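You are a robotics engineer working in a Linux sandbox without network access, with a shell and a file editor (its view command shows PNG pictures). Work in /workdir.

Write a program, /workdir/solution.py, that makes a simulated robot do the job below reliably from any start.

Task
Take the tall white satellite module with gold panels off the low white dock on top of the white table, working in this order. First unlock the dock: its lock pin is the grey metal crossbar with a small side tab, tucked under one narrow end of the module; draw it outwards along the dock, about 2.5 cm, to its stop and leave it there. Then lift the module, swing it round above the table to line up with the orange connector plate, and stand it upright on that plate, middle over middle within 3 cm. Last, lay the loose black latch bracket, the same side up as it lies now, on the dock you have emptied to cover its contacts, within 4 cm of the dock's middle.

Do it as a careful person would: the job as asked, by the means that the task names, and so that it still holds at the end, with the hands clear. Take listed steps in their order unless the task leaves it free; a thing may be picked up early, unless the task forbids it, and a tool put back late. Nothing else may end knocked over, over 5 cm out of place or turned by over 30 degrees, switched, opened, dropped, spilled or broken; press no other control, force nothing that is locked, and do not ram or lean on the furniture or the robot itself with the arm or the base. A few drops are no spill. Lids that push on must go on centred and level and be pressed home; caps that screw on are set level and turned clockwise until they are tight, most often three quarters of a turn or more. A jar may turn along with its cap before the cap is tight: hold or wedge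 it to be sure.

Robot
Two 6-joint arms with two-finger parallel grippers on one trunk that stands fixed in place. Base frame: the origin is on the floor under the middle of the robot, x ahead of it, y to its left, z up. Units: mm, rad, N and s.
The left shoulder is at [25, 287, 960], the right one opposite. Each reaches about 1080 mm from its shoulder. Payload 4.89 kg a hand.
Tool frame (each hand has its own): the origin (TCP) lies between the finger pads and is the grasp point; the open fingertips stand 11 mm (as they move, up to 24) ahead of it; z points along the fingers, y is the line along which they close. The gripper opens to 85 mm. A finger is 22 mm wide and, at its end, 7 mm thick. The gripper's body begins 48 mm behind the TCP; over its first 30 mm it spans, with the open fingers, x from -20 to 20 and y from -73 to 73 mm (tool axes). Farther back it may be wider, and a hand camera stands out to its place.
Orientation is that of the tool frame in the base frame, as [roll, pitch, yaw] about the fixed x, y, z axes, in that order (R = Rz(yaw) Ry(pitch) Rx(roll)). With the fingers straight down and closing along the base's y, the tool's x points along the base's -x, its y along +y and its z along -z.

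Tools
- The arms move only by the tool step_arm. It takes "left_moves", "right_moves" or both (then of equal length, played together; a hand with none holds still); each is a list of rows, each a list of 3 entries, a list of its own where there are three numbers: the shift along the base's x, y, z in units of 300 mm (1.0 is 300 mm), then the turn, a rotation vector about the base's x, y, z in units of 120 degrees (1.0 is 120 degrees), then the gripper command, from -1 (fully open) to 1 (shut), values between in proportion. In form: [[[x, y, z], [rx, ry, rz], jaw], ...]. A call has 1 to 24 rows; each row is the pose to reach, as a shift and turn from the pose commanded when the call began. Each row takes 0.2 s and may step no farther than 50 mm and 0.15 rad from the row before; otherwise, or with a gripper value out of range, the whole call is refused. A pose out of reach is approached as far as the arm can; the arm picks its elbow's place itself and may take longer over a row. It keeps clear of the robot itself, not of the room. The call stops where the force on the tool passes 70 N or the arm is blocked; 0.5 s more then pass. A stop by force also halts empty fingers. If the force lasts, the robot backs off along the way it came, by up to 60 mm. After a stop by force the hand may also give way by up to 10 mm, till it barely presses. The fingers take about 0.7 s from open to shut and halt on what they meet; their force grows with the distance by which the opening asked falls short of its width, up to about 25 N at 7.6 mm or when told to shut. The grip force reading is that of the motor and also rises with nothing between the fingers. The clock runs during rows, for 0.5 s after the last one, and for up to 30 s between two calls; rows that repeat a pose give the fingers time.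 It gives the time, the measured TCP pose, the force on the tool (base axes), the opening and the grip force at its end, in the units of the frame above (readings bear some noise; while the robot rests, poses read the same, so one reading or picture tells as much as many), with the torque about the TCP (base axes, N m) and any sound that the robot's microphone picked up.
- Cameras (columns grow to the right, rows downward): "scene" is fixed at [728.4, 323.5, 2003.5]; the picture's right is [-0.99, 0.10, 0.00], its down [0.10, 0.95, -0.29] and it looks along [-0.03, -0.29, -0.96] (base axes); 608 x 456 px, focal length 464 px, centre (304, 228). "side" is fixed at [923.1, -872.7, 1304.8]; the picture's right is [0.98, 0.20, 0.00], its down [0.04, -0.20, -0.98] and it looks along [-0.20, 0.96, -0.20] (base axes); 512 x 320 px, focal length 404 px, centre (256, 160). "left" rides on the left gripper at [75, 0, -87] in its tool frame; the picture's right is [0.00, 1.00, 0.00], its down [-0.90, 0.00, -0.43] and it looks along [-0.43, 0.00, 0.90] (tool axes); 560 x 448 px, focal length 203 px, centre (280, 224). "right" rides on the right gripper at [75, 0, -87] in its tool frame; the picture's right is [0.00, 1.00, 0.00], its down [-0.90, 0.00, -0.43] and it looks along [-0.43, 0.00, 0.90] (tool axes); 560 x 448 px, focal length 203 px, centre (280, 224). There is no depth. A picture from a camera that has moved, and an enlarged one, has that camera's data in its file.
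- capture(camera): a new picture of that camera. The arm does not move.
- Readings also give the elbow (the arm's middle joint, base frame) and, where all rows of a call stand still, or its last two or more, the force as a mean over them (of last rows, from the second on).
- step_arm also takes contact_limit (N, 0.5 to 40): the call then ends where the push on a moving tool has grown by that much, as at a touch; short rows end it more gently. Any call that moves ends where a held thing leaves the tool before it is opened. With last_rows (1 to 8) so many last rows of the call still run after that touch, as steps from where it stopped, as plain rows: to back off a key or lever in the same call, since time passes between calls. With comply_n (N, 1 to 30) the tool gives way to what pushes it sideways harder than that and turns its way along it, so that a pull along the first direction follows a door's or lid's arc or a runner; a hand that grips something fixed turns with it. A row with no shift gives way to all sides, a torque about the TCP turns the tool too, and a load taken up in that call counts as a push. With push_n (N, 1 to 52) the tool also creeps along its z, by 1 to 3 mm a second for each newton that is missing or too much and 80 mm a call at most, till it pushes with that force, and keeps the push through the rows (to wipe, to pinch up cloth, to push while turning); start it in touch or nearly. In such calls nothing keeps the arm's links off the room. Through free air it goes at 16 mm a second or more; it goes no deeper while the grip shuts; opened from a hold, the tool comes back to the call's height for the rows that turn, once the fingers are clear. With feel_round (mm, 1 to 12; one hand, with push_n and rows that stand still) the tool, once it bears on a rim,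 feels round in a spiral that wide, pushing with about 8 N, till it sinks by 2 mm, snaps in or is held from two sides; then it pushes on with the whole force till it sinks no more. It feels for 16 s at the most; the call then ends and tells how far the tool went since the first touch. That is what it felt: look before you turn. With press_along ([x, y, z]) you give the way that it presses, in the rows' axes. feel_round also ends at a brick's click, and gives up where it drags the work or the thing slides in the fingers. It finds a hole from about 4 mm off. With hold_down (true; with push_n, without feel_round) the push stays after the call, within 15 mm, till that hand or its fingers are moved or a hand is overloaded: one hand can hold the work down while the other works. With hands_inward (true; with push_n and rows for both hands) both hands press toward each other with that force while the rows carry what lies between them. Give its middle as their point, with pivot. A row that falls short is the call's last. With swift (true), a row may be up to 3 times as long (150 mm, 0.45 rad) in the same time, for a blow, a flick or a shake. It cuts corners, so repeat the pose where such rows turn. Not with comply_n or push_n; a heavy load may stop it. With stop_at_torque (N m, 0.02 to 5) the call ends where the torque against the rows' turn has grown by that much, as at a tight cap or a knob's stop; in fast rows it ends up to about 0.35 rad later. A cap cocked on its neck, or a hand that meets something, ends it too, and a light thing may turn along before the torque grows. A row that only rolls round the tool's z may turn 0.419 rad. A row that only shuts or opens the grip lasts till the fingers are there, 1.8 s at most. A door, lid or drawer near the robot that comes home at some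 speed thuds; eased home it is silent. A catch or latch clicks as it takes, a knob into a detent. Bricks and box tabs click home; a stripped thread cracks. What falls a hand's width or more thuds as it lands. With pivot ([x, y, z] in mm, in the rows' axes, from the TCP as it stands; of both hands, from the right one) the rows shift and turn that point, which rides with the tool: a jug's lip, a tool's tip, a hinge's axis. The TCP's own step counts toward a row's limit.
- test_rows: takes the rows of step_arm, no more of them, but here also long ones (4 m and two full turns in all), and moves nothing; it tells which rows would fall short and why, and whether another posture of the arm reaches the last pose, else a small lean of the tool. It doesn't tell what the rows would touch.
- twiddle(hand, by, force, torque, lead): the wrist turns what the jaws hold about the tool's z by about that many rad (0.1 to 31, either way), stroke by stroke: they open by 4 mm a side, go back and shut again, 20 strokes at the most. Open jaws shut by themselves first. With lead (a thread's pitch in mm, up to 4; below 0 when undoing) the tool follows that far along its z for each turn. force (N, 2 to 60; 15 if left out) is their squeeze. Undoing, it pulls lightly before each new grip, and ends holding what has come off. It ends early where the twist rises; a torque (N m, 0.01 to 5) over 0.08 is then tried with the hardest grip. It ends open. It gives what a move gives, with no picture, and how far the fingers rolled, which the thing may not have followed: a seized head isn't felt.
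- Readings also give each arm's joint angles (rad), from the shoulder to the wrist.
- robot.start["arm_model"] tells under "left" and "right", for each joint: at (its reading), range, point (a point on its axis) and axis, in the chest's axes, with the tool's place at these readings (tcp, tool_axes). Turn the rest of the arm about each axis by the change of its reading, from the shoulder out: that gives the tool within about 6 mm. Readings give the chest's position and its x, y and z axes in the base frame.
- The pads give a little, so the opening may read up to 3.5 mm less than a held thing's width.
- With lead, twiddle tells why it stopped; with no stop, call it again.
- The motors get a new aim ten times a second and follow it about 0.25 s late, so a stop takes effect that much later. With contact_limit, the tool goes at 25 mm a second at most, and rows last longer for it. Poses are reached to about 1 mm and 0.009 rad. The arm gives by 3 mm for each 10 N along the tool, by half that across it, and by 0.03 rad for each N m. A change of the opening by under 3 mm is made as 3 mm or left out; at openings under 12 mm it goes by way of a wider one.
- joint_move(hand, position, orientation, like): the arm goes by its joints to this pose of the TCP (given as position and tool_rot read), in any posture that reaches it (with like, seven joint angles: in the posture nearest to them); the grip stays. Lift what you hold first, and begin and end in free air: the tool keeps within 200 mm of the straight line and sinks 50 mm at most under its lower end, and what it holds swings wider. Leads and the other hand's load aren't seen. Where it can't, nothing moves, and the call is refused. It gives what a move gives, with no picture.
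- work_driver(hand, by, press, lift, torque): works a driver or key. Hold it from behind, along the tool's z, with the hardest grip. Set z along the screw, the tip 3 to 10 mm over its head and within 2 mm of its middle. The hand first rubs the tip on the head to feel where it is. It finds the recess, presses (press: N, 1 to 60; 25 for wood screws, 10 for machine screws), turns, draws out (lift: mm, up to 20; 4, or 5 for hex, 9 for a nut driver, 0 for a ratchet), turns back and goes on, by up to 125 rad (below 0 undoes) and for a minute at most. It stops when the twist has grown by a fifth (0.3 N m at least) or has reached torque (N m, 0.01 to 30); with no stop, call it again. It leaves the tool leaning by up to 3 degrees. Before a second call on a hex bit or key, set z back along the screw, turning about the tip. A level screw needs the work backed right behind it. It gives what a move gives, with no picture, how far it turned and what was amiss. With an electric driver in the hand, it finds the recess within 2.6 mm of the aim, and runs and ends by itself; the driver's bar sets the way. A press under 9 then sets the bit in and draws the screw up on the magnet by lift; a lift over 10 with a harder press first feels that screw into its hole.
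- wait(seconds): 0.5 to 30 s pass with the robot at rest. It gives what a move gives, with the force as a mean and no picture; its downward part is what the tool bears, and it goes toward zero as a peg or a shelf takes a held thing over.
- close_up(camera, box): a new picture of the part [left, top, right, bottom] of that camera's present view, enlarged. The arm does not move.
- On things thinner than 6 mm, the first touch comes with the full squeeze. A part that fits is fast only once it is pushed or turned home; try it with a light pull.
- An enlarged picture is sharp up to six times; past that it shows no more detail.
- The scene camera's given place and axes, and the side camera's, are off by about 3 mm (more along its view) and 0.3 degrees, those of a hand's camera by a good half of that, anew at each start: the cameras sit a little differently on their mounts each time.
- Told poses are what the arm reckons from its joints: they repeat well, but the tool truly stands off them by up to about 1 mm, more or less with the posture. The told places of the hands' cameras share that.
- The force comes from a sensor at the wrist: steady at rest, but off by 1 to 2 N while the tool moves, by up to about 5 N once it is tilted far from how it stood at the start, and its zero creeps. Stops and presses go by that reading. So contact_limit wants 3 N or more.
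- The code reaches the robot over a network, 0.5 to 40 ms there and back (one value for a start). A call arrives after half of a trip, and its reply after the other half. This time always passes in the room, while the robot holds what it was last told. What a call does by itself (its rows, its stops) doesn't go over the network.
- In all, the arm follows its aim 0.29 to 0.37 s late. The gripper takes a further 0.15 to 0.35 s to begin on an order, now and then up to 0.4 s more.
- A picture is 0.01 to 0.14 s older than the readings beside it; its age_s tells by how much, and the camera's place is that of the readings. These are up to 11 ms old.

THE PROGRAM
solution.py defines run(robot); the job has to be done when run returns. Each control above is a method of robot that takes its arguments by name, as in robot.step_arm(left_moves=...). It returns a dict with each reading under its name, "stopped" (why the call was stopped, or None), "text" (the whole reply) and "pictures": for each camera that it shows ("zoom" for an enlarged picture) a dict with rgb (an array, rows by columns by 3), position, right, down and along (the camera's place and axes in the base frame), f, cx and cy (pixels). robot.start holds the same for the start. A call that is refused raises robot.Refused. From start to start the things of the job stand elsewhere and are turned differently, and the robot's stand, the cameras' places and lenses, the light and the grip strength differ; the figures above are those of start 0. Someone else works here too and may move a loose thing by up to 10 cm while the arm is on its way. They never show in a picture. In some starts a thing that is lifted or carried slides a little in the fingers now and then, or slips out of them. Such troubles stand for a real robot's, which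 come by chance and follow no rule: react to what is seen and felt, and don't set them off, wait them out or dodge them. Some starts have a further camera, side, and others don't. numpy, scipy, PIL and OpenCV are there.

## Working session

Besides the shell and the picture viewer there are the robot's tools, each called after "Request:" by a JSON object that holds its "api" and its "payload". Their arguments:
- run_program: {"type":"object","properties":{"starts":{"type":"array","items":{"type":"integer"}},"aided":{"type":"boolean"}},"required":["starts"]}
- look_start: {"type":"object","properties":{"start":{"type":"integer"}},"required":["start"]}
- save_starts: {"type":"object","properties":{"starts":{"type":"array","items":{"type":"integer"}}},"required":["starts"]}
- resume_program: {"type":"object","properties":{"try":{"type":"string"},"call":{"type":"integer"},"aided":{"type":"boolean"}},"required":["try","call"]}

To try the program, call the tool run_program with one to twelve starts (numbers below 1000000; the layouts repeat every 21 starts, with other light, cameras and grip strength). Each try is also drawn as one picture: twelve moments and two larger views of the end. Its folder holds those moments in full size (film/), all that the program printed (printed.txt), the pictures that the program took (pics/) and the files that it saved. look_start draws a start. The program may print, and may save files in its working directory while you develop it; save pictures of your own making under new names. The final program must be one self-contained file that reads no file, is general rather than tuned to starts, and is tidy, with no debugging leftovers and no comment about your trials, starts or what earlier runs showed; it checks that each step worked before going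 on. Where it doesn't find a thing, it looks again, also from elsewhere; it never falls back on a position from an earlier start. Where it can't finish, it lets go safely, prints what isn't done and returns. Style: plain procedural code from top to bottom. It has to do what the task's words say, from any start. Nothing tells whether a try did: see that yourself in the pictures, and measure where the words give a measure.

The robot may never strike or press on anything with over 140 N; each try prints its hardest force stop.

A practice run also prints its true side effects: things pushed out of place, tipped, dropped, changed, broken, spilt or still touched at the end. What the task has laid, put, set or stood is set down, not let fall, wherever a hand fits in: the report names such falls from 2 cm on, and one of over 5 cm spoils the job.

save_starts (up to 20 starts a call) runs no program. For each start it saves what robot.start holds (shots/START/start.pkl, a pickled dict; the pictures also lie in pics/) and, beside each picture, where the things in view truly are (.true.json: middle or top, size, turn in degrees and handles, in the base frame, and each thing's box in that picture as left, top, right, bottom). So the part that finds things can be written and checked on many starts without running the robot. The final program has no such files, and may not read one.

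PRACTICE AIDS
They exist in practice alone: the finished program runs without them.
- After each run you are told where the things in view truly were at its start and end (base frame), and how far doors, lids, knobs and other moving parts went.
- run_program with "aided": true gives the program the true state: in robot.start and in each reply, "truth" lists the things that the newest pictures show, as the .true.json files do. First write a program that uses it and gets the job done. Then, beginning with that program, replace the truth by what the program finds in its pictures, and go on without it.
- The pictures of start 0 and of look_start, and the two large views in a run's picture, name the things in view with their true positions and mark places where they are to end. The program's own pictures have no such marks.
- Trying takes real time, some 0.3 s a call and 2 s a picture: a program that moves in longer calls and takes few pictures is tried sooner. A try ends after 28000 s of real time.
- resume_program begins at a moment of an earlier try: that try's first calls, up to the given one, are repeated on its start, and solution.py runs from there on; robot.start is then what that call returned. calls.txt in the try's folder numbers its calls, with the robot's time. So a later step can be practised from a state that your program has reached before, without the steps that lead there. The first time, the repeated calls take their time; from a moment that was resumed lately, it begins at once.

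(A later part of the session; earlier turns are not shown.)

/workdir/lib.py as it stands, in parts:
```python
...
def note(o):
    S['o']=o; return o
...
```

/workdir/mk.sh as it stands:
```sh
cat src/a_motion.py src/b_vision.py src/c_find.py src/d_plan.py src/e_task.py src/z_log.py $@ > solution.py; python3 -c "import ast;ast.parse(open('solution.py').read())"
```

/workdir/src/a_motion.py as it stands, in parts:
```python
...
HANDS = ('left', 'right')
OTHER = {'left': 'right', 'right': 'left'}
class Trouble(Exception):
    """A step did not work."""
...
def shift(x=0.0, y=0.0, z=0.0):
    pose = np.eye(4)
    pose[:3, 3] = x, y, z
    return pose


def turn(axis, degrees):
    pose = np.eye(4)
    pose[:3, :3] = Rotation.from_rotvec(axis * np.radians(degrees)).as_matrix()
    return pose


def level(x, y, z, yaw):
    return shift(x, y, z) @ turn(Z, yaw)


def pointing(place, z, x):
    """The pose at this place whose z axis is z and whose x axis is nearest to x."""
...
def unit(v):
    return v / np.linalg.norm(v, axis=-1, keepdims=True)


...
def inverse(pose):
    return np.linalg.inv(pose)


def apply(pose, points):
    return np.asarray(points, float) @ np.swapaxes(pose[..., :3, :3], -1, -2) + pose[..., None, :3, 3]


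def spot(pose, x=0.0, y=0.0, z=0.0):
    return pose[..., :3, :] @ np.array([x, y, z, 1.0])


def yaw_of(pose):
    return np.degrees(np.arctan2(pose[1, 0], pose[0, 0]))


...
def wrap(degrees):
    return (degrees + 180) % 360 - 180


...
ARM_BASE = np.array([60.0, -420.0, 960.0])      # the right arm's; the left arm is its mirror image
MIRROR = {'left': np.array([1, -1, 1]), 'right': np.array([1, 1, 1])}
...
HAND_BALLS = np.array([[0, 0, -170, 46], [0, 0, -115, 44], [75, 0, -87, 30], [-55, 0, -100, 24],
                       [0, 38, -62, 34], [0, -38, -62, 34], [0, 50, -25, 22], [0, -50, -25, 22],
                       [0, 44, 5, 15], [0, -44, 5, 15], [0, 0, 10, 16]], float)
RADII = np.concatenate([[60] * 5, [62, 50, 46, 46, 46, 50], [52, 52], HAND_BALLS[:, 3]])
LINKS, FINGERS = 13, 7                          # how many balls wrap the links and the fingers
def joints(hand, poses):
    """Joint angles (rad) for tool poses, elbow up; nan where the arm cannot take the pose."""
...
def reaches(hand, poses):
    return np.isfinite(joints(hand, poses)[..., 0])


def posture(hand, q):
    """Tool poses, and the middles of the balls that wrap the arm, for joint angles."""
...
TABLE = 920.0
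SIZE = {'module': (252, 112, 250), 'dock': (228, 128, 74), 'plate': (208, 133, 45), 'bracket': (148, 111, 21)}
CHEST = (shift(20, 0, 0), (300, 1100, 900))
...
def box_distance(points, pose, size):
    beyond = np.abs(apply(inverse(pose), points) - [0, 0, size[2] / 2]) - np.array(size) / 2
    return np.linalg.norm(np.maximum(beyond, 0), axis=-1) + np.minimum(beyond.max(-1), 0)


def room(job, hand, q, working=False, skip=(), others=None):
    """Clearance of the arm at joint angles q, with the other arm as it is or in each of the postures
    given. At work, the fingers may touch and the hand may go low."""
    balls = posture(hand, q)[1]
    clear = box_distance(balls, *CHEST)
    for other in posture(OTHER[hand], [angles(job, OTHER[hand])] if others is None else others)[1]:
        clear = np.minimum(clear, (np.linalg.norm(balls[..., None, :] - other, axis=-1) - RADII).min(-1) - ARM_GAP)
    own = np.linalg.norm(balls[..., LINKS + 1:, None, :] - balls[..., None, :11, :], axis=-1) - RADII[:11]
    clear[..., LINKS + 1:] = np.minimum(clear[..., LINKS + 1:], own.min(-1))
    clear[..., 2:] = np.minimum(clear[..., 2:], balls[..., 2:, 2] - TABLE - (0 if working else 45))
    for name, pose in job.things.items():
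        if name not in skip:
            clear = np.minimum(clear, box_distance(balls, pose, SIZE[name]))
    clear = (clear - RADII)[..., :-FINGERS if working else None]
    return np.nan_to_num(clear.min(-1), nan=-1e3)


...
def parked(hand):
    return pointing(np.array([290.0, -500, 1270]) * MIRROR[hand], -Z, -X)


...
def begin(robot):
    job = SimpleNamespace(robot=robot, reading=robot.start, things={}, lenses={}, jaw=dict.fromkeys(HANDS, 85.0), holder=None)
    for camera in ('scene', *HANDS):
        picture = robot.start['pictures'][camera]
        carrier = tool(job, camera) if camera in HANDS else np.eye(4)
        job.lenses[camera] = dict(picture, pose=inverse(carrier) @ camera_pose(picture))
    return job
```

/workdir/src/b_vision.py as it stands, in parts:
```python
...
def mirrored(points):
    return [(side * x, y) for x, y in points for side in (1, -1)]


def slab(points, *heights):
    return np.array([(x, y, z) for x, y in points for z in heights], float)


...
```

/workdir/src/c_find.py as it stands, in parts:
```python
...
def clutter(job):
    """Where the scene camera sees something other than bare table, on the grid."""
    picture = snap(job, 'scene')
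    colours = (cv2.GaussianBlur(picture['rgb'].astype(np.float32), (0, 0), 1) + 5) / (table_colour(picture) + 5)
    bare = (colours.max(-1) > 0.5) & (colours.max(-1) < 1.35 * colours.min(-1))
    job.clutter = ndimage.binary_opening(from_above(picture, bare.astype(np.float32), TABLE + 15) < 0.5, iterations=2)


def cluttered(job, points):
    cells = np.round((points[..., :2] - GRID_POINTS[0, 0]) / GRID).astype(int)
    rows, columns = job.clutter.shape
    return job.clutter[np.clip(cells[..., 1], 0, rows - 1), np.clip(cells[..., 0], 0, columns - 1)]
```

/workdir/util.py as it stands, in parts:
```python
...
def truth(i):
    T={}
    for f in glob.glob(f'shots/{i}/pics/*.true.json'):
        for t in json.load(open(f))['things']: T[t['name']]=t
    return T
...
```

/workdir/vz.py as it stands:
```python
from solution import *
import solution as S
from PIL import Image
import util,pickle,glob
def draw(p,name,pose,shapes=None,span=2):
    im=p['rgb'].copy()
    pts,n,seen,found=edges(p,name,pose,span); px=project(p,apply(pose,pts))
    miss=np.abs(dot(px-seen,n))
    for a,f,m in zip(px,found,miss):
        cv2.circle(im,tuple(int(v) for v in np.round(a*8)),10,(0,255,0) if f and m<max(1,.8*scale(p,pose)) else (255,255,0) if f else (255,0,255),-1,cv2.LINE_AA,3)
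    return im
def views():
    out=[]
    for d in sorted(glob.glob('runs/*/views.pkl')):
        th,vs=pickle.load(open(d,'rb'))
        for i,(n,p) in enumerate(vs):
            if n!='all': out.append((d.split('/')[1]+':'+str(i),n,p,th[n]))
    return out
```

View /workdir/v/a.png

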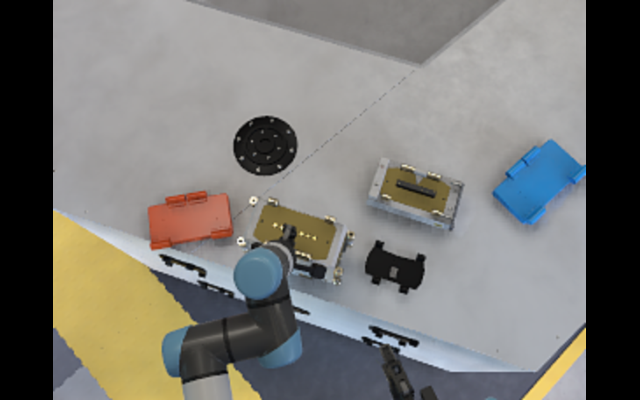

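```bash
cd /workdir; cp -r src old/src_0830; cat > src/d_plan.py <<'E'


# ---------------------------------------------------------------- planning a transfer

BAR = np.array([0, -45.5, 240.0])       # the middle of the module's top hinge bar
BAR_WIDTH, BRACKET_WIDTH = 19.0, 68.5
STAND_OFF = 65.0
FOOTPRINT = {'module': (-150, 150, -150, 80), 'bracket': (-95, 95, -75, 75)}    # as carried, with a margin
SAG = {'module': 27.0, 'bracket': 0.0}              # how much lower than level a carried thing may hang
TABLE_TOP = np.array([[-650, 300], [-320, 100]])    # the part near the robot, in the frame of the dock fixed on it
STOP_COST = 25.0

# Places as (pose, cost). The module's seats on the plate: in the first, the hinge barrels of the two
# mesh; in the second, half a turn round, the module stands on the plate's barrels.
SEATS = [(shift(1.0, 11.0, 27), 0), (level(0, -1, 44, 180), 45)]

# The bracket's beds on the dock. Lying along the dock it covers the contacts and is borne on both
# sides by the dock's barrels; one way round that needs a small shift.
BEDS = [(level(0, side, 73, half_turn + twist), cost + twist ** 2 / 30)
        for side, half_turn, cost in ((0, 180, 0), (8, 0, 8)) for twist in range(-60, 61, 10)]


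def about(point, axis, degrees):
    return shift(*point) @ turn(axis, degrees) @ shift(*-np.array(point, float))


def camera_sides(lean):
    """A leaning hand must have its camera on top."""
    return (1, -1) if abs(lean) <= 20 else (np.sign(lean),)


def module_grips(squeeze):
    """Ways to take the bar: slanted, so that the outer finger hooks under it, and leaning along it.
    The bar lies off the module's middle, so a weak or much slanted grip lets the module swing."""
    grips = []
    for slant, lean in product(range(10, 41, 5), range(-60, 61, 10)):
        a, b = np.radians([slant, lean])
        inward = Y * np.sin(a) - Z * np.cos(a)
        z = inward * np.cos(b) + X * np.sin(b)
        tip = BAR + inward * (9 + 0.25 * slant - 11 * abs(np.sin(b))) + X * 11 * np.sin(2 * b)
        swing = np.clip(16 + 0.5 * (slant - 15) - (squeeze - 21), 4, 23) if slant <= 35 else 25
        landing = spot(about((0, 42, 0), X, -swing), *BAR) - BAR + 27 * Z
        cost = swing + (slant - 18) ** 2 / 25 + lean ** 2 / 100 + max(abs(lean) - slant - 15, 0)
        for side in camera_sides(lean):
            pose = pointing(tip - 24 * z, z, side * X)
            back = pose @ shift(0, 0, -STAND_OFF)
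            grips.append(SimpleNamespace(
                pose=pose, cost=cost, inward=inward, width=BAR_WIDTH * (np.cos(a) + np.sin(a)), label=(slant, lean),
                take=[back, pose, shift(0, 0, 30) @ pose, shift(0, -20, 52) @ pose],
                put=[back, pose, shift(*landing) @ pose, shift(0, 0, 52) @ pose]))
    return grips


def bracket_grips():
    """Ways to take the bracket across its waist, leaning along its length."""
    grips = []
    for lean in range(-55, 56, 5):
        b = np.radians(lean)
        z = X * np.sin(b) - Z * np.cos(b)
        tip = np.array([0.22 * lean, 0, 2 + 11 * abs(np.sin(b))])
        for side in camera_sides(lean):
            pose = pointing(tip - 17 * z, z, side * X)
            grips.append(SimpleNamespace(
                pose=pose, cost=lean ** 2 / 80, label=lean,
                take=[shift(0, 0, 85) @ pose, pose], put=[shift(0, 0, 45) @ pose, pose]))
    return grips


def arm_room(job, hand, poses, skip=()):
    """The working arm's clearance at these tool poses, with the other arm parked."""
    return room(job, hand, joints(hand, poses), True, skip, [joints(OTHER[hand], parked(OTHER[hand]))])


def can_work(job, name, hand, grips, stand, stage):
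    """For each grip, whether the arm reaches and keeps clear while it takes or puts the thing there."""
    scene = SimpleNamespace(things=dict(job.things, **{'hull': stand} if name == 'module' else {}))
    return arm_room(scene, hand, stand @ np.array([getattr(grip, stage) for grip in grips]), [name]).min(1) > 4


def lifted(name, stand):
    upright = level(*stand[:3, 3], yaw_of(stand))
    return upright @ (shift(0, -20, 52) if name == 'module' else shift(0, 0, 30))


def hovering(name, stand):
    return stand @ shift(0, 0, 52 if name == 'module' else 14)


def patch(x0, x1, y0, y1):
    return slab(product(np.linspace(x0, x1, 13), np.linspace(y0, y1, 11)), 0)


def carry_way(job, name, hand, grip, start, end):
    """Tool poses that take the lifted thing from above start to above end, low but over all that is
    in the way. None if there is no such way."""
    start, end = lifted(name, start), hovering(name, end)
    spin = wrap(yaw_of(end) - yaw_of(start))
    part = np.linspace(0, 1, 41)
    line = np.linspace(start[:3, 3], end[:3, 3], len(part))
    homeward = unit((ARM_BASE * MIRROR[hand] - line[20]) * [1, 1, 0])
    for swing, bend, haste in product((spin, spin - 360 * np.sign(spin)), (0, 40, 80, 140, -80, 200), (1, 0.6, 1.7)):
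        places = line + bend * np.sin(np.pi * part)[:, None] * homeward
        poses = np.array([level(*place[:2], 0, yaw_of(start) + swing * k ** haste) for place, k in zip(places, part)])
        under = apply(poses, patch(*FOOTPRINT[name]))
        tops = TABLE + 45.0 * (cluttered(job, under).any(1) | (name == 'module'))
        for other, pose in job.things.items():
            if other != name:
                over = (box_distance(under + pose[2, 3] * Z, pose, SIZE[other]) < 1).any(1)
                tops = np.maximum(tops, over * (pose[2, 3] + SIZE[other][2]))
        travelled = np.linalg.norm(end[:3, 3] - start[:3, 3]) + 2 * abs(swing) + abs(bend)
        needs = np.concatenate([[start[2, 3]], tops[1:-1] + SAG[name] + 8, [end[2, 3]]])
        poses[:, 2, 3] = (needs - 0.5 * travelled * np.abs(part - part[:, None])).max(1)
        poses[[0, -1]] = start, end
        way = poses @ grip.pose
        smooth = np.abs(np.diff(joints(hand, way), axis=0)).max() < 0.5
        if tops.max() < TABLE + 100 and smooth and arm_room(job, hand, way, [name]).min() > 4:
            return way
    return None


def workable(job, name, hand, grip, start, end):
    return (can_work(job, name, hand, [grip], start, 'take')[0] and can_work(job, name, hand, [grip], end, 'put')[0]
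            and carry_way(job, name, hand, grip, start, end) is not None)


def resting_places(job, name):
    """Bare spots on the table top at which the thing could be set down and taken up again."""
    places = product(np.arange(*TABLE_TOP[0], 20), np.arange(*TABLE_TOP[1], 20), range(0, 360, 15))
    stands = np.array([level(x, y, 0, yaw) for x, y, yaw in places])
    foot, needed = [patch(-95, 95, -68, 68), patch(-138, 138, -125, 72)] if name == 'module' else [patch(-88, 88, -70, 70)] * 2
    under = apply(stands, foot)[..., :2]
    stands = job.things['dock'] @ stands[np.all((under > TABLE_TOP[:, 0]) & (under < TABLE_TOP[:, 1]), (1, 2))]
    stands = stands[~cluttered(job, apply(stands, foot * [1.25, 1, 1])).any(1)]
    for other, pose in job.things.items():
        if other != name:
            stands = stands[box_distance(apply(stands, needed), pose, SIZE[other]).min(1) > 3]
    return stands


def best_grips(grips, costs, hand, stands, stage):
    """For each stand, the cheapest of the grips that is within reach there, and its cost."""
    best, price = np.zeros(len(stands), int), np.full(len(stands), np.inf)
    for k in np.argsort(costs)[:np.isfinite(costs).sum()]:
        wanting = np.flatnonzero(np.isinf(price))
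        served = wanting[reaches(hand, stands[wanting, None] @ np.array(getattr(grips[k], stage))).all(1)]
        best[served], price[served] = k, costs[k]
    return best, price


def plan(job, name, goals, held=None):
    """The hand, the grip and the stand for the next carry: to one of the goals (pose, cost) or to a stop
    on the table, from which another grip reaches one. The last value is the goal's number, or None.
    A thing that is held (hand, grip) already may also go to a stop that leads nowhere."""
    start, grips = job.things[name], job.grips[name]
    own = np.array([grip.cost for grip in grips])
    takes, puts, options = {}, {}, []
    for hand in HANDS:
        usable = can_work(job, name, hand, grips, start, 'take')
        usable &= held is None or np.array([hand == held[0] and grip is held[1] for grip in grips])
        takes[hand] = np.where(usable, own, np.inf)
        puts[hand] = np.array([np.where(can_work(job, name, hand, grips, end, 'put'), own + cost, np.inf) for end, cost in goals])
        for goal, k in np.argwhere(np.isfinite(puts[hand] + takes[hand])):
            options.append((puts[hand][goal, k], goal, [(hand, grips[k], start, goals[goal][0])]))
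    stops = resting_places(job, name)
    away = np.linalg.norm(stops[:, :3, 3] - start[:3, 3], axis=1)
    onward = {hand: best_grips(grips, puts[hand].min(0), hand, stops, 'take') for hand in HANDS}
    for hand, second in product(HANDS, HANDS):
        for stop, far, k, there, later, on in zip(stops, away, *best_grips(grips, takes[hand], hand, stops, 'put'), *onward[second]):
            legs = [(hand, grips[k], start, stop)]
            if np.isfinite(there + on):
                end = goals[puts[second][:, later].argmin()][0]
                detour = far + np.linalg.norm(stop[:3, 3] - end[:3, 3])
                options.append((STOP_COST + there + on + detour / 100, None, legs + [(second, grips[later], stop, end)]))
            elif np.isfinite(there) and held:
                options.append((1000 + far, None, legs))
    for cost, goal, legs in sorted(options, key=lambda option: option[0])[:400]:
        if all(workable(job, name, *leg) for leg in legs):
            job.note = (cost, [(leg[0][0], leg[1].label) for leg in legs])
            hand, grip, _, end = legs[0]
            return hand, grip, end, goal
    raise Trouble(f'no arm can move the {name} where it has to go')
E
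python3 - <<'E'
p='/workdir/src/a_motion.py'; s=open(p).read()
s=s.replace("SIZE = {'module': (252, 112, 250), 'dock': (228, 128, 74), 'plate': (208, 133, 45), 'bracket': (148, 111, 21)}",
"SIZE = {'module': (252, 112, 250), 'dock': (228, 128, 74), 'plate': (208, 133, 45), 'bracket': (148, 111, 21),\n        'hull': (216, 106, 234)}                # the hull is the module without its hinges")
open(p,'w').write(s)
E
cat > t3.py <<'E'
from vz import *
import time,sys
NAMES={'module':'satellite module','dock':'corner dock','plate':'spare connector plate','bracket':'small latch bracket'}
def mkjob(i,N=21):
    s=util.start(i); T=util.truth(i)
    job=begin(SimpleNamespace(start=s,capture=lambda camera:s))
    job.things={k:level(*T[n]['centre'][:2],T[n]['foot_top_z'][0],T[n]['yaw']) for k,n in NAMES.items()}
    job.grips={'module':module_grips(N),'bracket':bracket_grips()}
    clutter(job); return job
def sim(job):
    line=[]; ok=True
    for name,ref,G in (('module','plate',SEATS),('bracket','dock',BEDS)):
        for leg in range(3):
            try: hand,grip,end,goal=plan(job,name,[(job.things[ref]@p,c) for p,c in G])
            except Trouble as e: line.append('NO '+name); return line,False
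            rel=inverse(job.things['dock'])@end
            line.append(f"{name[0]}:{hand[0]}{grip.label} c{job.note[0]:.0f} ->"+(f"goal{wrap(yaw_of(G[goal][0])):.0f}" if goal is not None else f"({rel[0,3]:.0f},{rel[1,3]:.0f},{yaw_of(rel):.0f})"))
            job.things[name]=end
            if goal is not None: break
    return line,True
def one(a):
    t=time.time(); line,ok=sim(mkjob(*a)); return f"{a[0]} {' | '.join(line)} {time.time()-t:.0f}s"
if __name__=='__main__':
    from multiprocessing import Pool
    for N in map(float,sys.argv[1:] or [21]):
        print('N',N)
        for l in Pool().map(one,[(i,N) for i in range(21)]): print(l)
E
nproc; sh mk.sh; OMP_NUM_THREADS=1 python3 t3.py 21 31
```

```text
2
N 21.0
0 m:r(25, -30) c81 ->(-130,-200,15) | m:l(20, 0) c19 ->goal0 | b:r35 c19 ->goal170 3s
1 m:l(25, 0) c23 ->goal0 | b:l-25 c21 ->goal-160 2s
2 m:r(20, -10) c67 ->(-170,-160,-0) | m:l(10, 0) c16 ->goal0 | b:r10 c1 ->goal-180 3s
3 NO module 1s
4 m:r(20, -10) c69 ->(110,-240,-0) | m:l(15, 0) c16 ->goal0 | b:r10 c1 ->goal-180 3s
5 m:l(10, 0) c16 ->goal0 | b:l0 c0 ->goal-180 2s
6 m:r(30, 0) c29 ->goal0 | b:r10 c1 ->goal-180 2s
7 m:r(20, -20) c23 ->goal0 | b:r0 c0 ->goal-180 2s
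8 m:l(20, 10) c20 ->goal0 | NO bracket 2s
9 m:r(35, -10) c36 ->goal0 | b:r0 c0 ->goal-180 2s
10 m:r(30, -30) c100 ->(190,-120,15) | m:l(30, 10) c30 ->goal0 | b:l0 c52 ->(130,-200,60) | b:r40 c23 ->goal170 4s
11 m:l(20, -20) c23 ->goal0 | b:l0 c0 ->goal-180 1s
12 m:r(35, 20) c84 ->goal-180 | b:r0 c0 ->goal-180 2s
13 m:r(10, -10) c73 ->(-310,-180,-75) | m:l(15, -30) c25 ->goal0 | b:r0 c0 ->goal-180 2s
14 m:r(40, 20) c93 ->goal-180 | b:r0 c0 ->goal-180 4s
15 m:r(35, -50) c163 ->(-230,-160,-30) | m:l(20, -30) c73 ->goal-180 | b:r0 c67 ->(130,-160,120) | b:r45 c39 ->goal160 4s
16 m:r(10, -20) c66 ->(-190,-200,-60) | m:l(15, 0) c16 ->goal0 | b:r0 c0 ->goal-180 2s
17 m:r(10, -20) c70 ->(-230,-200,-60) | m:l(20, 0) c19 ->goal0 | b:r0 c0 ->goal-180 3s
18 m:l(10, 0) c16 ->goal0 | b:l0 c0 ->goal-180 2s
19 m:l(25, 0) c23 ->goal0 | b:r40 c20 ->goal-180 2s
20 m:r(20, -10) c126 ->(-210,-220,-0) | m:l(30, 10) c75 ->goal-180 | b:r10 c1 ->goal-180 3s
N 31.0
0 m:r(25, -30) c58 ->(-130,-200,15) | m:l(15, 0) c6 ->goal0 | b:r35 c19 ->goal170 3s
1 m:l(25, 0) c13 ->goal0 | b:l-25 c21 ->goal-160 2s
2 m:r(20, -10) c47 ->(-190,-140,-0) | m:l(15, 0) c6 ->goal0 | b:r10 c1 ->goal-180 3s
3 NO module 1s
4 m:r(20, -10) c49 ->(110,-240,-0) | m:l(15, 0) c6 ->goal0 | b:r10 c1 ->goal-180 3s
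5 m:l(15, 0) c6 ->goal0 | b:l0 c0 ->goal-180 2s
6 m:r(20, -10) c10 ->goal0 | b:r10 c1 ->goal-180 2s
7 m:r(15, -20) c10 ->goal0 | b:r0 c0 ->goal-180 2s
8 m:l(20, 10) c10 ->goal0 | NO bracket 2s
9 m:r(20, -20) c13 ->goal0 | b:r0 c0 ->goal-180 2s
10 m:r(30, -30) c78 ->(150,-200,60) | m:l(25, 20) c17 ->goal0 | b:l0 c52 ->(130,-200,60) | b:r40 c23 ->goal170 4s
11 m:l(15, -10) c7 ->goal0 | b:l0 c0 ->goal-180 2s
12 m:r(30, 10) c65 ->goal-180 | b:r0 c0 ->goal-180 2s
13 m:r(10, -10) c49 ->(-310,-180,-75) | m:l(15, -20) c10 ->goal0 | b:r0 c0 ->goal-180 3s
14 m:r(25, 30) c67 ->goal-180 | b:r0 c0 ->goal-180 2s
15 m:r(25, -50) c136 ->(-230,-160,-30) | m:l(20, -20) c58 ->goal-180 | b:r0 c67 ->(130,-160,120) | b:r45 c39 ->goal160 4s
16 m:r(15, -20) c47 ->(-190,-200,-60) | m:l(15, 0) c6 ->goal0 | b:r0 c0 ->goal-180 3s
17 m:r(20, 0) c50 ->(-290,-180,75) | m:l(15, 20) c10 ->goal0 | b:r0 c0 ->goal-180 3s
18 m:l(15, 0) c6 ->goal0 | b:l0 c0 ->goal-180 2s
19 m:l(25, 0) c13 ->goal0 | b:r40 c20 ->goal-180 2s
20 m:r(20, -10) c93 ->(-210,-160,-0) | m:l(15, 10) c52 ->goal-180 | b:r10 c1 ->goal-180 3s
```

```bash
cd /workdir; cat > t8.py <<'E'
from t3 import *
job=mkjob(3,26); name='module'; G=job.grips[name]; D=inverse(job.things['dock'])
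own=np.array([g.cost for g in G])
tk=can_work(job,name,'right',G,job.things[name],'take'); print('take',[g.label for g,o in zip(G,tk) if o])
pt=can_work(job,name,'left',G,job.things['plate']@SEATS[0][0],'put'); print('put',[g.label for g,o in zip(G,pt) if o])
S=resting_places(job,name); print(len(S))
a=best_grips(G,np.where(tk,own,np.inf),'right',S,'put')[1]; b=best_grips(G,np.where(pt,own,np.inf),'left',S,'take')[1]
R=D@S; f=lambda m:[(int(r[0,3]),int(r[1,3]),round(yaw_of(r))) for r in R[m]]
print(np.isfinite(a).sum(),np.isfinite(b).sum()); print(f(np.isfinite(a))[::12]); print(f(np.isfinite(b))[::4])
import PIL.Image as I
I.fromarray((job.clutter*255).astype(np.uint8).T[::-1,::-1]).resize((974,550)).save('v/a.png')
job=mkjob(8,26); job.things['module']=job.things['plate']@SEATS[0][0]; name='bracket'; G=job.grips[name]
for h in HANDS:
  print(h,'take',[g.label for g,o in zip(G,can_work(job,name,h,G,job.things[name],'take')) if o])
  for tw in range(-90,91,15):
    end=job.things['dock']@level(0,0,73,180+tw)
    r=arm_room(job,h,end@np.array([g.put for g in G]),[name]).min(1)
    if r.max()>-100: print(h,tw,[(g.label,round(x)) for g,x in zip(G,r) if x>max(r.max()-6,-100)])
E
python3 t8.py
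```

```text
take [(25, -50), (30, -50), (30, -40), (35, -50), (35, -40), (35, -30), (40, -50), (40, -40), (40, -30), (40, -20), (40, -20)]
put [(25, 50), (30, 50), (35, 50), (40, 50)]
15
0 1
[]
[(-150, -199, 75)]
left take []
left -90 [(10, -18), (10, -18), (15, -13), (15, -13)]
left -75 [(15, -18), (15, -18), (20, -21), (20, -21)]
left -60 [(15, -29), (15, -29), (20, -27), (20, -27), (25, -27)]
left -45 [(50, -26), (55, -22)]
left -30 [(-45, -50), (-40, -46), (-35, -45)]
left -15 [(-30, -20), (-25, -17), (-20, -19), (-20, -19), (-15, -23), (-15, -23)]
left 0 [(-25, -14), (-20, -11), (-20, -11), (-15, -13), (-15, -13)]
left 15 [(-20, -10), (-20, -10), (-15, -9), (-15, -9)]
left 30 [(-15, -9), (-15, -9), (-10, -12), (-10, -12)]
left 45 [(-15, -10), (-15, -10), (-10, -11), (-10, -11)]
left 60 [(-15, -13), (-10, -12)]
left 75 [(-15, -13), (-15, -13), (-10, -14), (-10, -14)]
left 90 [(-15, -13), (-15, -13), (-10, -18), (-10, -18)]
right take [-55, -50, -45, -40, -35, -30, -25, -20, -20, -15, -15, -10, -10, -5, -5, 0, 0, 5, 5]
```

```bash
cd /workdir; python3 - <<'E'
p='/workdir/src/a_motion.py'; s=open(p).read()
s=s.replace("""SIZE = {'module': (252, 112, 250), 'dock': (228, 128, 74), 'plate': (208, 133, 45), 'bracket': (148, 111, 21),
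        'hull': (216, 106, 234)}                # the hull is the module without its hinges
""","""SIZE = {'module': (252, 112, 250), 'dock': (228, 128, 74), 'plate': (208, 133, 45), 'bracket': (148, 111, 21)}
BOXES = {**{name: [size] for name, size in SIZE.items()}, 'module': [(252, 112, 205), (214, 104, 233), (158, 112, 250)]}
""")
s=s.replace("""        if name not in skip:
            clear = np.minimum(clear, box_distance(balls, pose, SIZE[name]))
""","""        for size in BOXES[name] * (name not in skip):
            clear = np.minimum(clear, box_distance(balls, pose, size))
""")
s=s.replace("RADII = np.concatenate([[60] * 5, [62, 50, 46, 46, 46, 50], [52, 52], HAND_BALLS[:, 3]])","RADII = np.concatenate([[58] * 5, [62, 46, 44, 44, 44, 48], [50, 50], HAND_BALLS[:, 3]])")
open(p,'w').write(s)
p='/workdir/src/d_plan.py'; s=open(p).read()
s=s.replace("""    scene = SimpleNamespace(things=dict(job.things, **{'hull': stand} if name == 'module' else {}))
    return arm_room(scene, hand, stand @ np.array([getattr(grip, stage) for grip in grips]), [name]).min(1) > 4
""","""    scene = SimpleNamespace(things=dict(job.things, **{name: stand}))
    return arm_room(scene, hand, stand @ np.array([getattr(grip, stage) for grip in grips]), ['bracket']).min(1) > 4
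""")
s=s.replace("""    foot, needed = [patch(-95, 95, -68, 68), patch(-138, 138, -125, 72)] if name == 'module' else [patch(-88, 88, -70, 70)] * 2
""","""    foot, needed = [patch(-95, 95, -68, 68), patch(-116, 116, -130, 70)] if name == 'module' else [patch(-88, 88, -70, 70)] * 2
""")
s=s.replace("""    stands = stands[~cluttered(job, apply(stands, foot * [1.25, 1, 1])).any(1)]
""","""    stands = stands[~cluttered(job, apply(stands, foot)).any(1)]
""")
s=s.replace("SIZE[other]).min(1) > 3]","SIZE[other]).min(1) > (40 if other == 'dock' else 3)]")
open(p,'w').write(s)
E
sh mk.sh; python3 t8.py
```

```text
take [(25, -50), (30, -50), (30, -40), (35, -50), (35, -40), (35, -30), (40, -50), (40, -40), (40, -30), (40, -20), (40, -20)]
put [(25, 50), (30, 50), (35, 50), (40, 50)]
21
0 0
[]
[]
left take [5, 10, 15, 20]
left -90 [(10, -16), (10, -16), (15, -11), (15, -11)]
left -75 [(15, -16), (15, -16), (20, -16), (20, -16), (25, -21)]
left -60 [(25, -20), (30, -17), (35, -21)]
left -45 [(50, -19), (55, -19)]
left -30 [(-50, -37), (-45, -39), (-35, -40)]
left -15 [(-30, -18), (-25, -15), (-20, -17), (-20, -17), (-15, -21), (-15, -21)]
left 0 [(-25, -12), (-20, -9), (-20, -9), (-15, -11), (-15, -11)]
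left 15 [(-20, -8), (-20, -8), (-15, -7), (-15, -7)]
left 30 [(-15, -7), (-15, -7), (-10, -10), (-10, -10)]
left 45 [(-15, -8), (-15, -8), (-10, -9), (-10, -9)]
left 60 [(-15, -11), (-10, -10)]
left 75 [(-15, -11), (-15, -11), (-10, -12), (-10, -12)]
left 90 [(-15, -11), (-15, -11), (-10, -16), (-10, -16)]
right take [-55, -50, -45, -40, -35, -30, -25, -20, -20, -15, -15, -10, -10, -5, -5, 0, 0, 5, 5]
```

View /workdir/v/a.png

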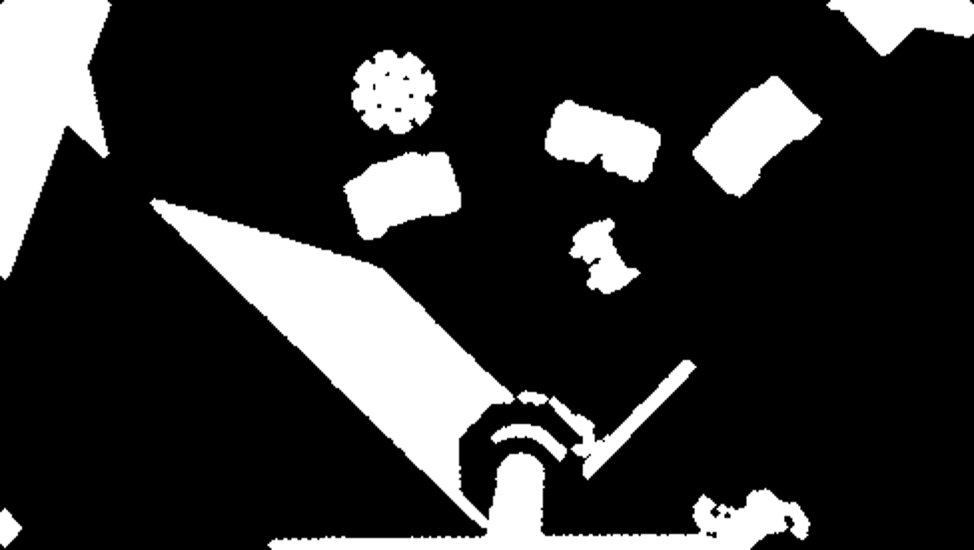

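```bash
cd /workdir; python3 - <<'E'
p='/workdir/src/a_motion.py'; s=open(p).read()
s=s.replace("'dock': (228, 128, 74)","'dock': (280, 128, 74)")
open(p,'w').write(s)
p='/workdir/src/d_plan.py'; s=open(p).read()
a=s.index("def resting_places"); b=s.index("def best_grips")
s=s[:a]+'''def resting_places(job, name):
    """Bare spots on the table top at which the thing could be set down and taken up again."""
    places = product(np.arange(*TABLE_TOP[0], 15), np.arange(*TABLE_TOP[1], 15), range(0, 360, 15))
    stands = np.array([level(x, y, 0, yaw) for x, y, yaw in places])
    under = apply(stands, slab(mirrored(FEET[name]), 0))[..., :2]
    stands = job.things['dock'] @ stands[np.all((under > TABLE_TOP[:, 0]) & (under < TABLE_TOP[:, 1]), (1, 2))]
    stands = stands[~cluttered(job, apply(stands, patch(-85, 85, -60, 60))).any(1)]
    for other, pose in job.things.items():
        margin = 30 if other == 'dock' else 3
        if other != name:
            stands = stands[box_distance(apply(stands, patch(*BERTH[name])), pose, SIZE[other]).min(1) > margin]
    return stands


'''+s[b:]
s=s.replace("""SAG = {""","""BERTH = {'module': (-116, 116, -130, 68), 'bracket': (-88, 88, -70, 70)}        # as set down and lifted
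FEET = {'module': [(66, -60), (90, 60)], 'bracket': [(74, -55), (74, 55)]}
SAG = {""")
open(p,'w').write(s)
E
sh mk.sh; cat > t8.py <<'E'
from t3 import *
job=mkjob(3,26); print(sim(job))
job=mkjob(3,21); print(sim(job))
job=mkjob(8,26); job.things['module']=job.things['plate']@SEATS[0][0]; name='bracket'; G=job.grips[name]
for h in HANDS:
  for sh in ((0,0,0),(0,0,10),(-20,0,0),(0,-20,0),(-15,-15,0),(-20,-20,0),(20,0,0)):
    out=[]
    for tw in range(-90,91,15):
      end=job.things['dock']@shift(*sh)@level(0,0,73,180+tw)
      r=arm_room(job,h,end@np.array([g.put for g in G]),[name]).min(1)
      if r.max()>-5: out.append((tw,G[r.argmax()].label,round(r.max())))
    print(h,sh,out)
end=job.things['dock']@level(0,0,73,180+30); g=[g for g in G if g.label==-15][0]
q=joints('left',end@g.pose); B=posture('left',q)[1]; print(q.round(2)); print(apply(inverse(job.things['module']),B[:13]).round())
E
python3 t8.py
```

```text
(['m:r(30, -40) c123 ->(-125,-215,30)', 'm:l(25, 50) c53 ->goal0', 'b:r-50 c53 ->goal-20'], True)
(['m:r(35, -30) c143 ->(-125,-215,30)', 'm:l(40, 50) c69 ->goal0', 'b:r-50 c53 ->goal-20'], True)
left (0, 0, 0) []
left (0, 0, 10) [(0, -20, -3), (15, -15, -1), (30, -15, 0), (45, -15, -1), (60, -15, -3), (75, -15, -4)]
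left (-20, 0, 0) [(0, -15, -3), (15, -15, -2), (30, -10, -2), (45, -10, -2), (60, -10, -3), (75, -10, -4)]
left (0, -20, 0) [(-90, 10, -4), (-45, 55, -1), (-15, -20, -5), (0, -15, -1), (15, -15, -1), (30, -10, -1), (45, -10, -1), (60, -10, -2), (75, -10, -3), (90, -10, -4)]
left (-15, -15, 0) [(-90, 10, -1), (-75, 10, -3), (-15, -20, -2), (0, -15, 1), (15, -10, 1), (30, -10, 2), (45, -10, 1), (60, -10, -1), (75, -10, -1), (90, -10, -1)]
left (-20, -20, 0) [(-90, 10, 0), (-75, 10, 0), (-60, 15, -4), (-15, -15, 2), (0, -15, 4), (15, -10, 4), (30, -10, 3), (45, -5, 1), (60, -5, 1), (75, -5, 0), (90, -10, 0)]
left (20, 0, 0) []
right (0, 0, 0) []
right (0, 0, 10) []
right (-20, 0, 0) []
right (0, -20, 0) []
right (-15, -15, 0) []
right (-20, -20, 0) []
right (20, 0, 0) []
[ 0.01  0.83  0.8   1.85  1.43 -0.54]
[[ -65. -487.   71.]
 [ -40. -430.  128.]
 [ -15. -372.  186.]
 [  10. -315.  243.]
 [  35. -257.  301.]
 [ -86. -205.  301.]
 [ -55. -134.  296.]
 [ -24.  -62.  292.]
 [   7.   10.  287.]
 [  39.   82.  283.]
 [  70.  154.  279.]
 [ 186.  103.  279.]
 [ 225.  193.  301.]]
```

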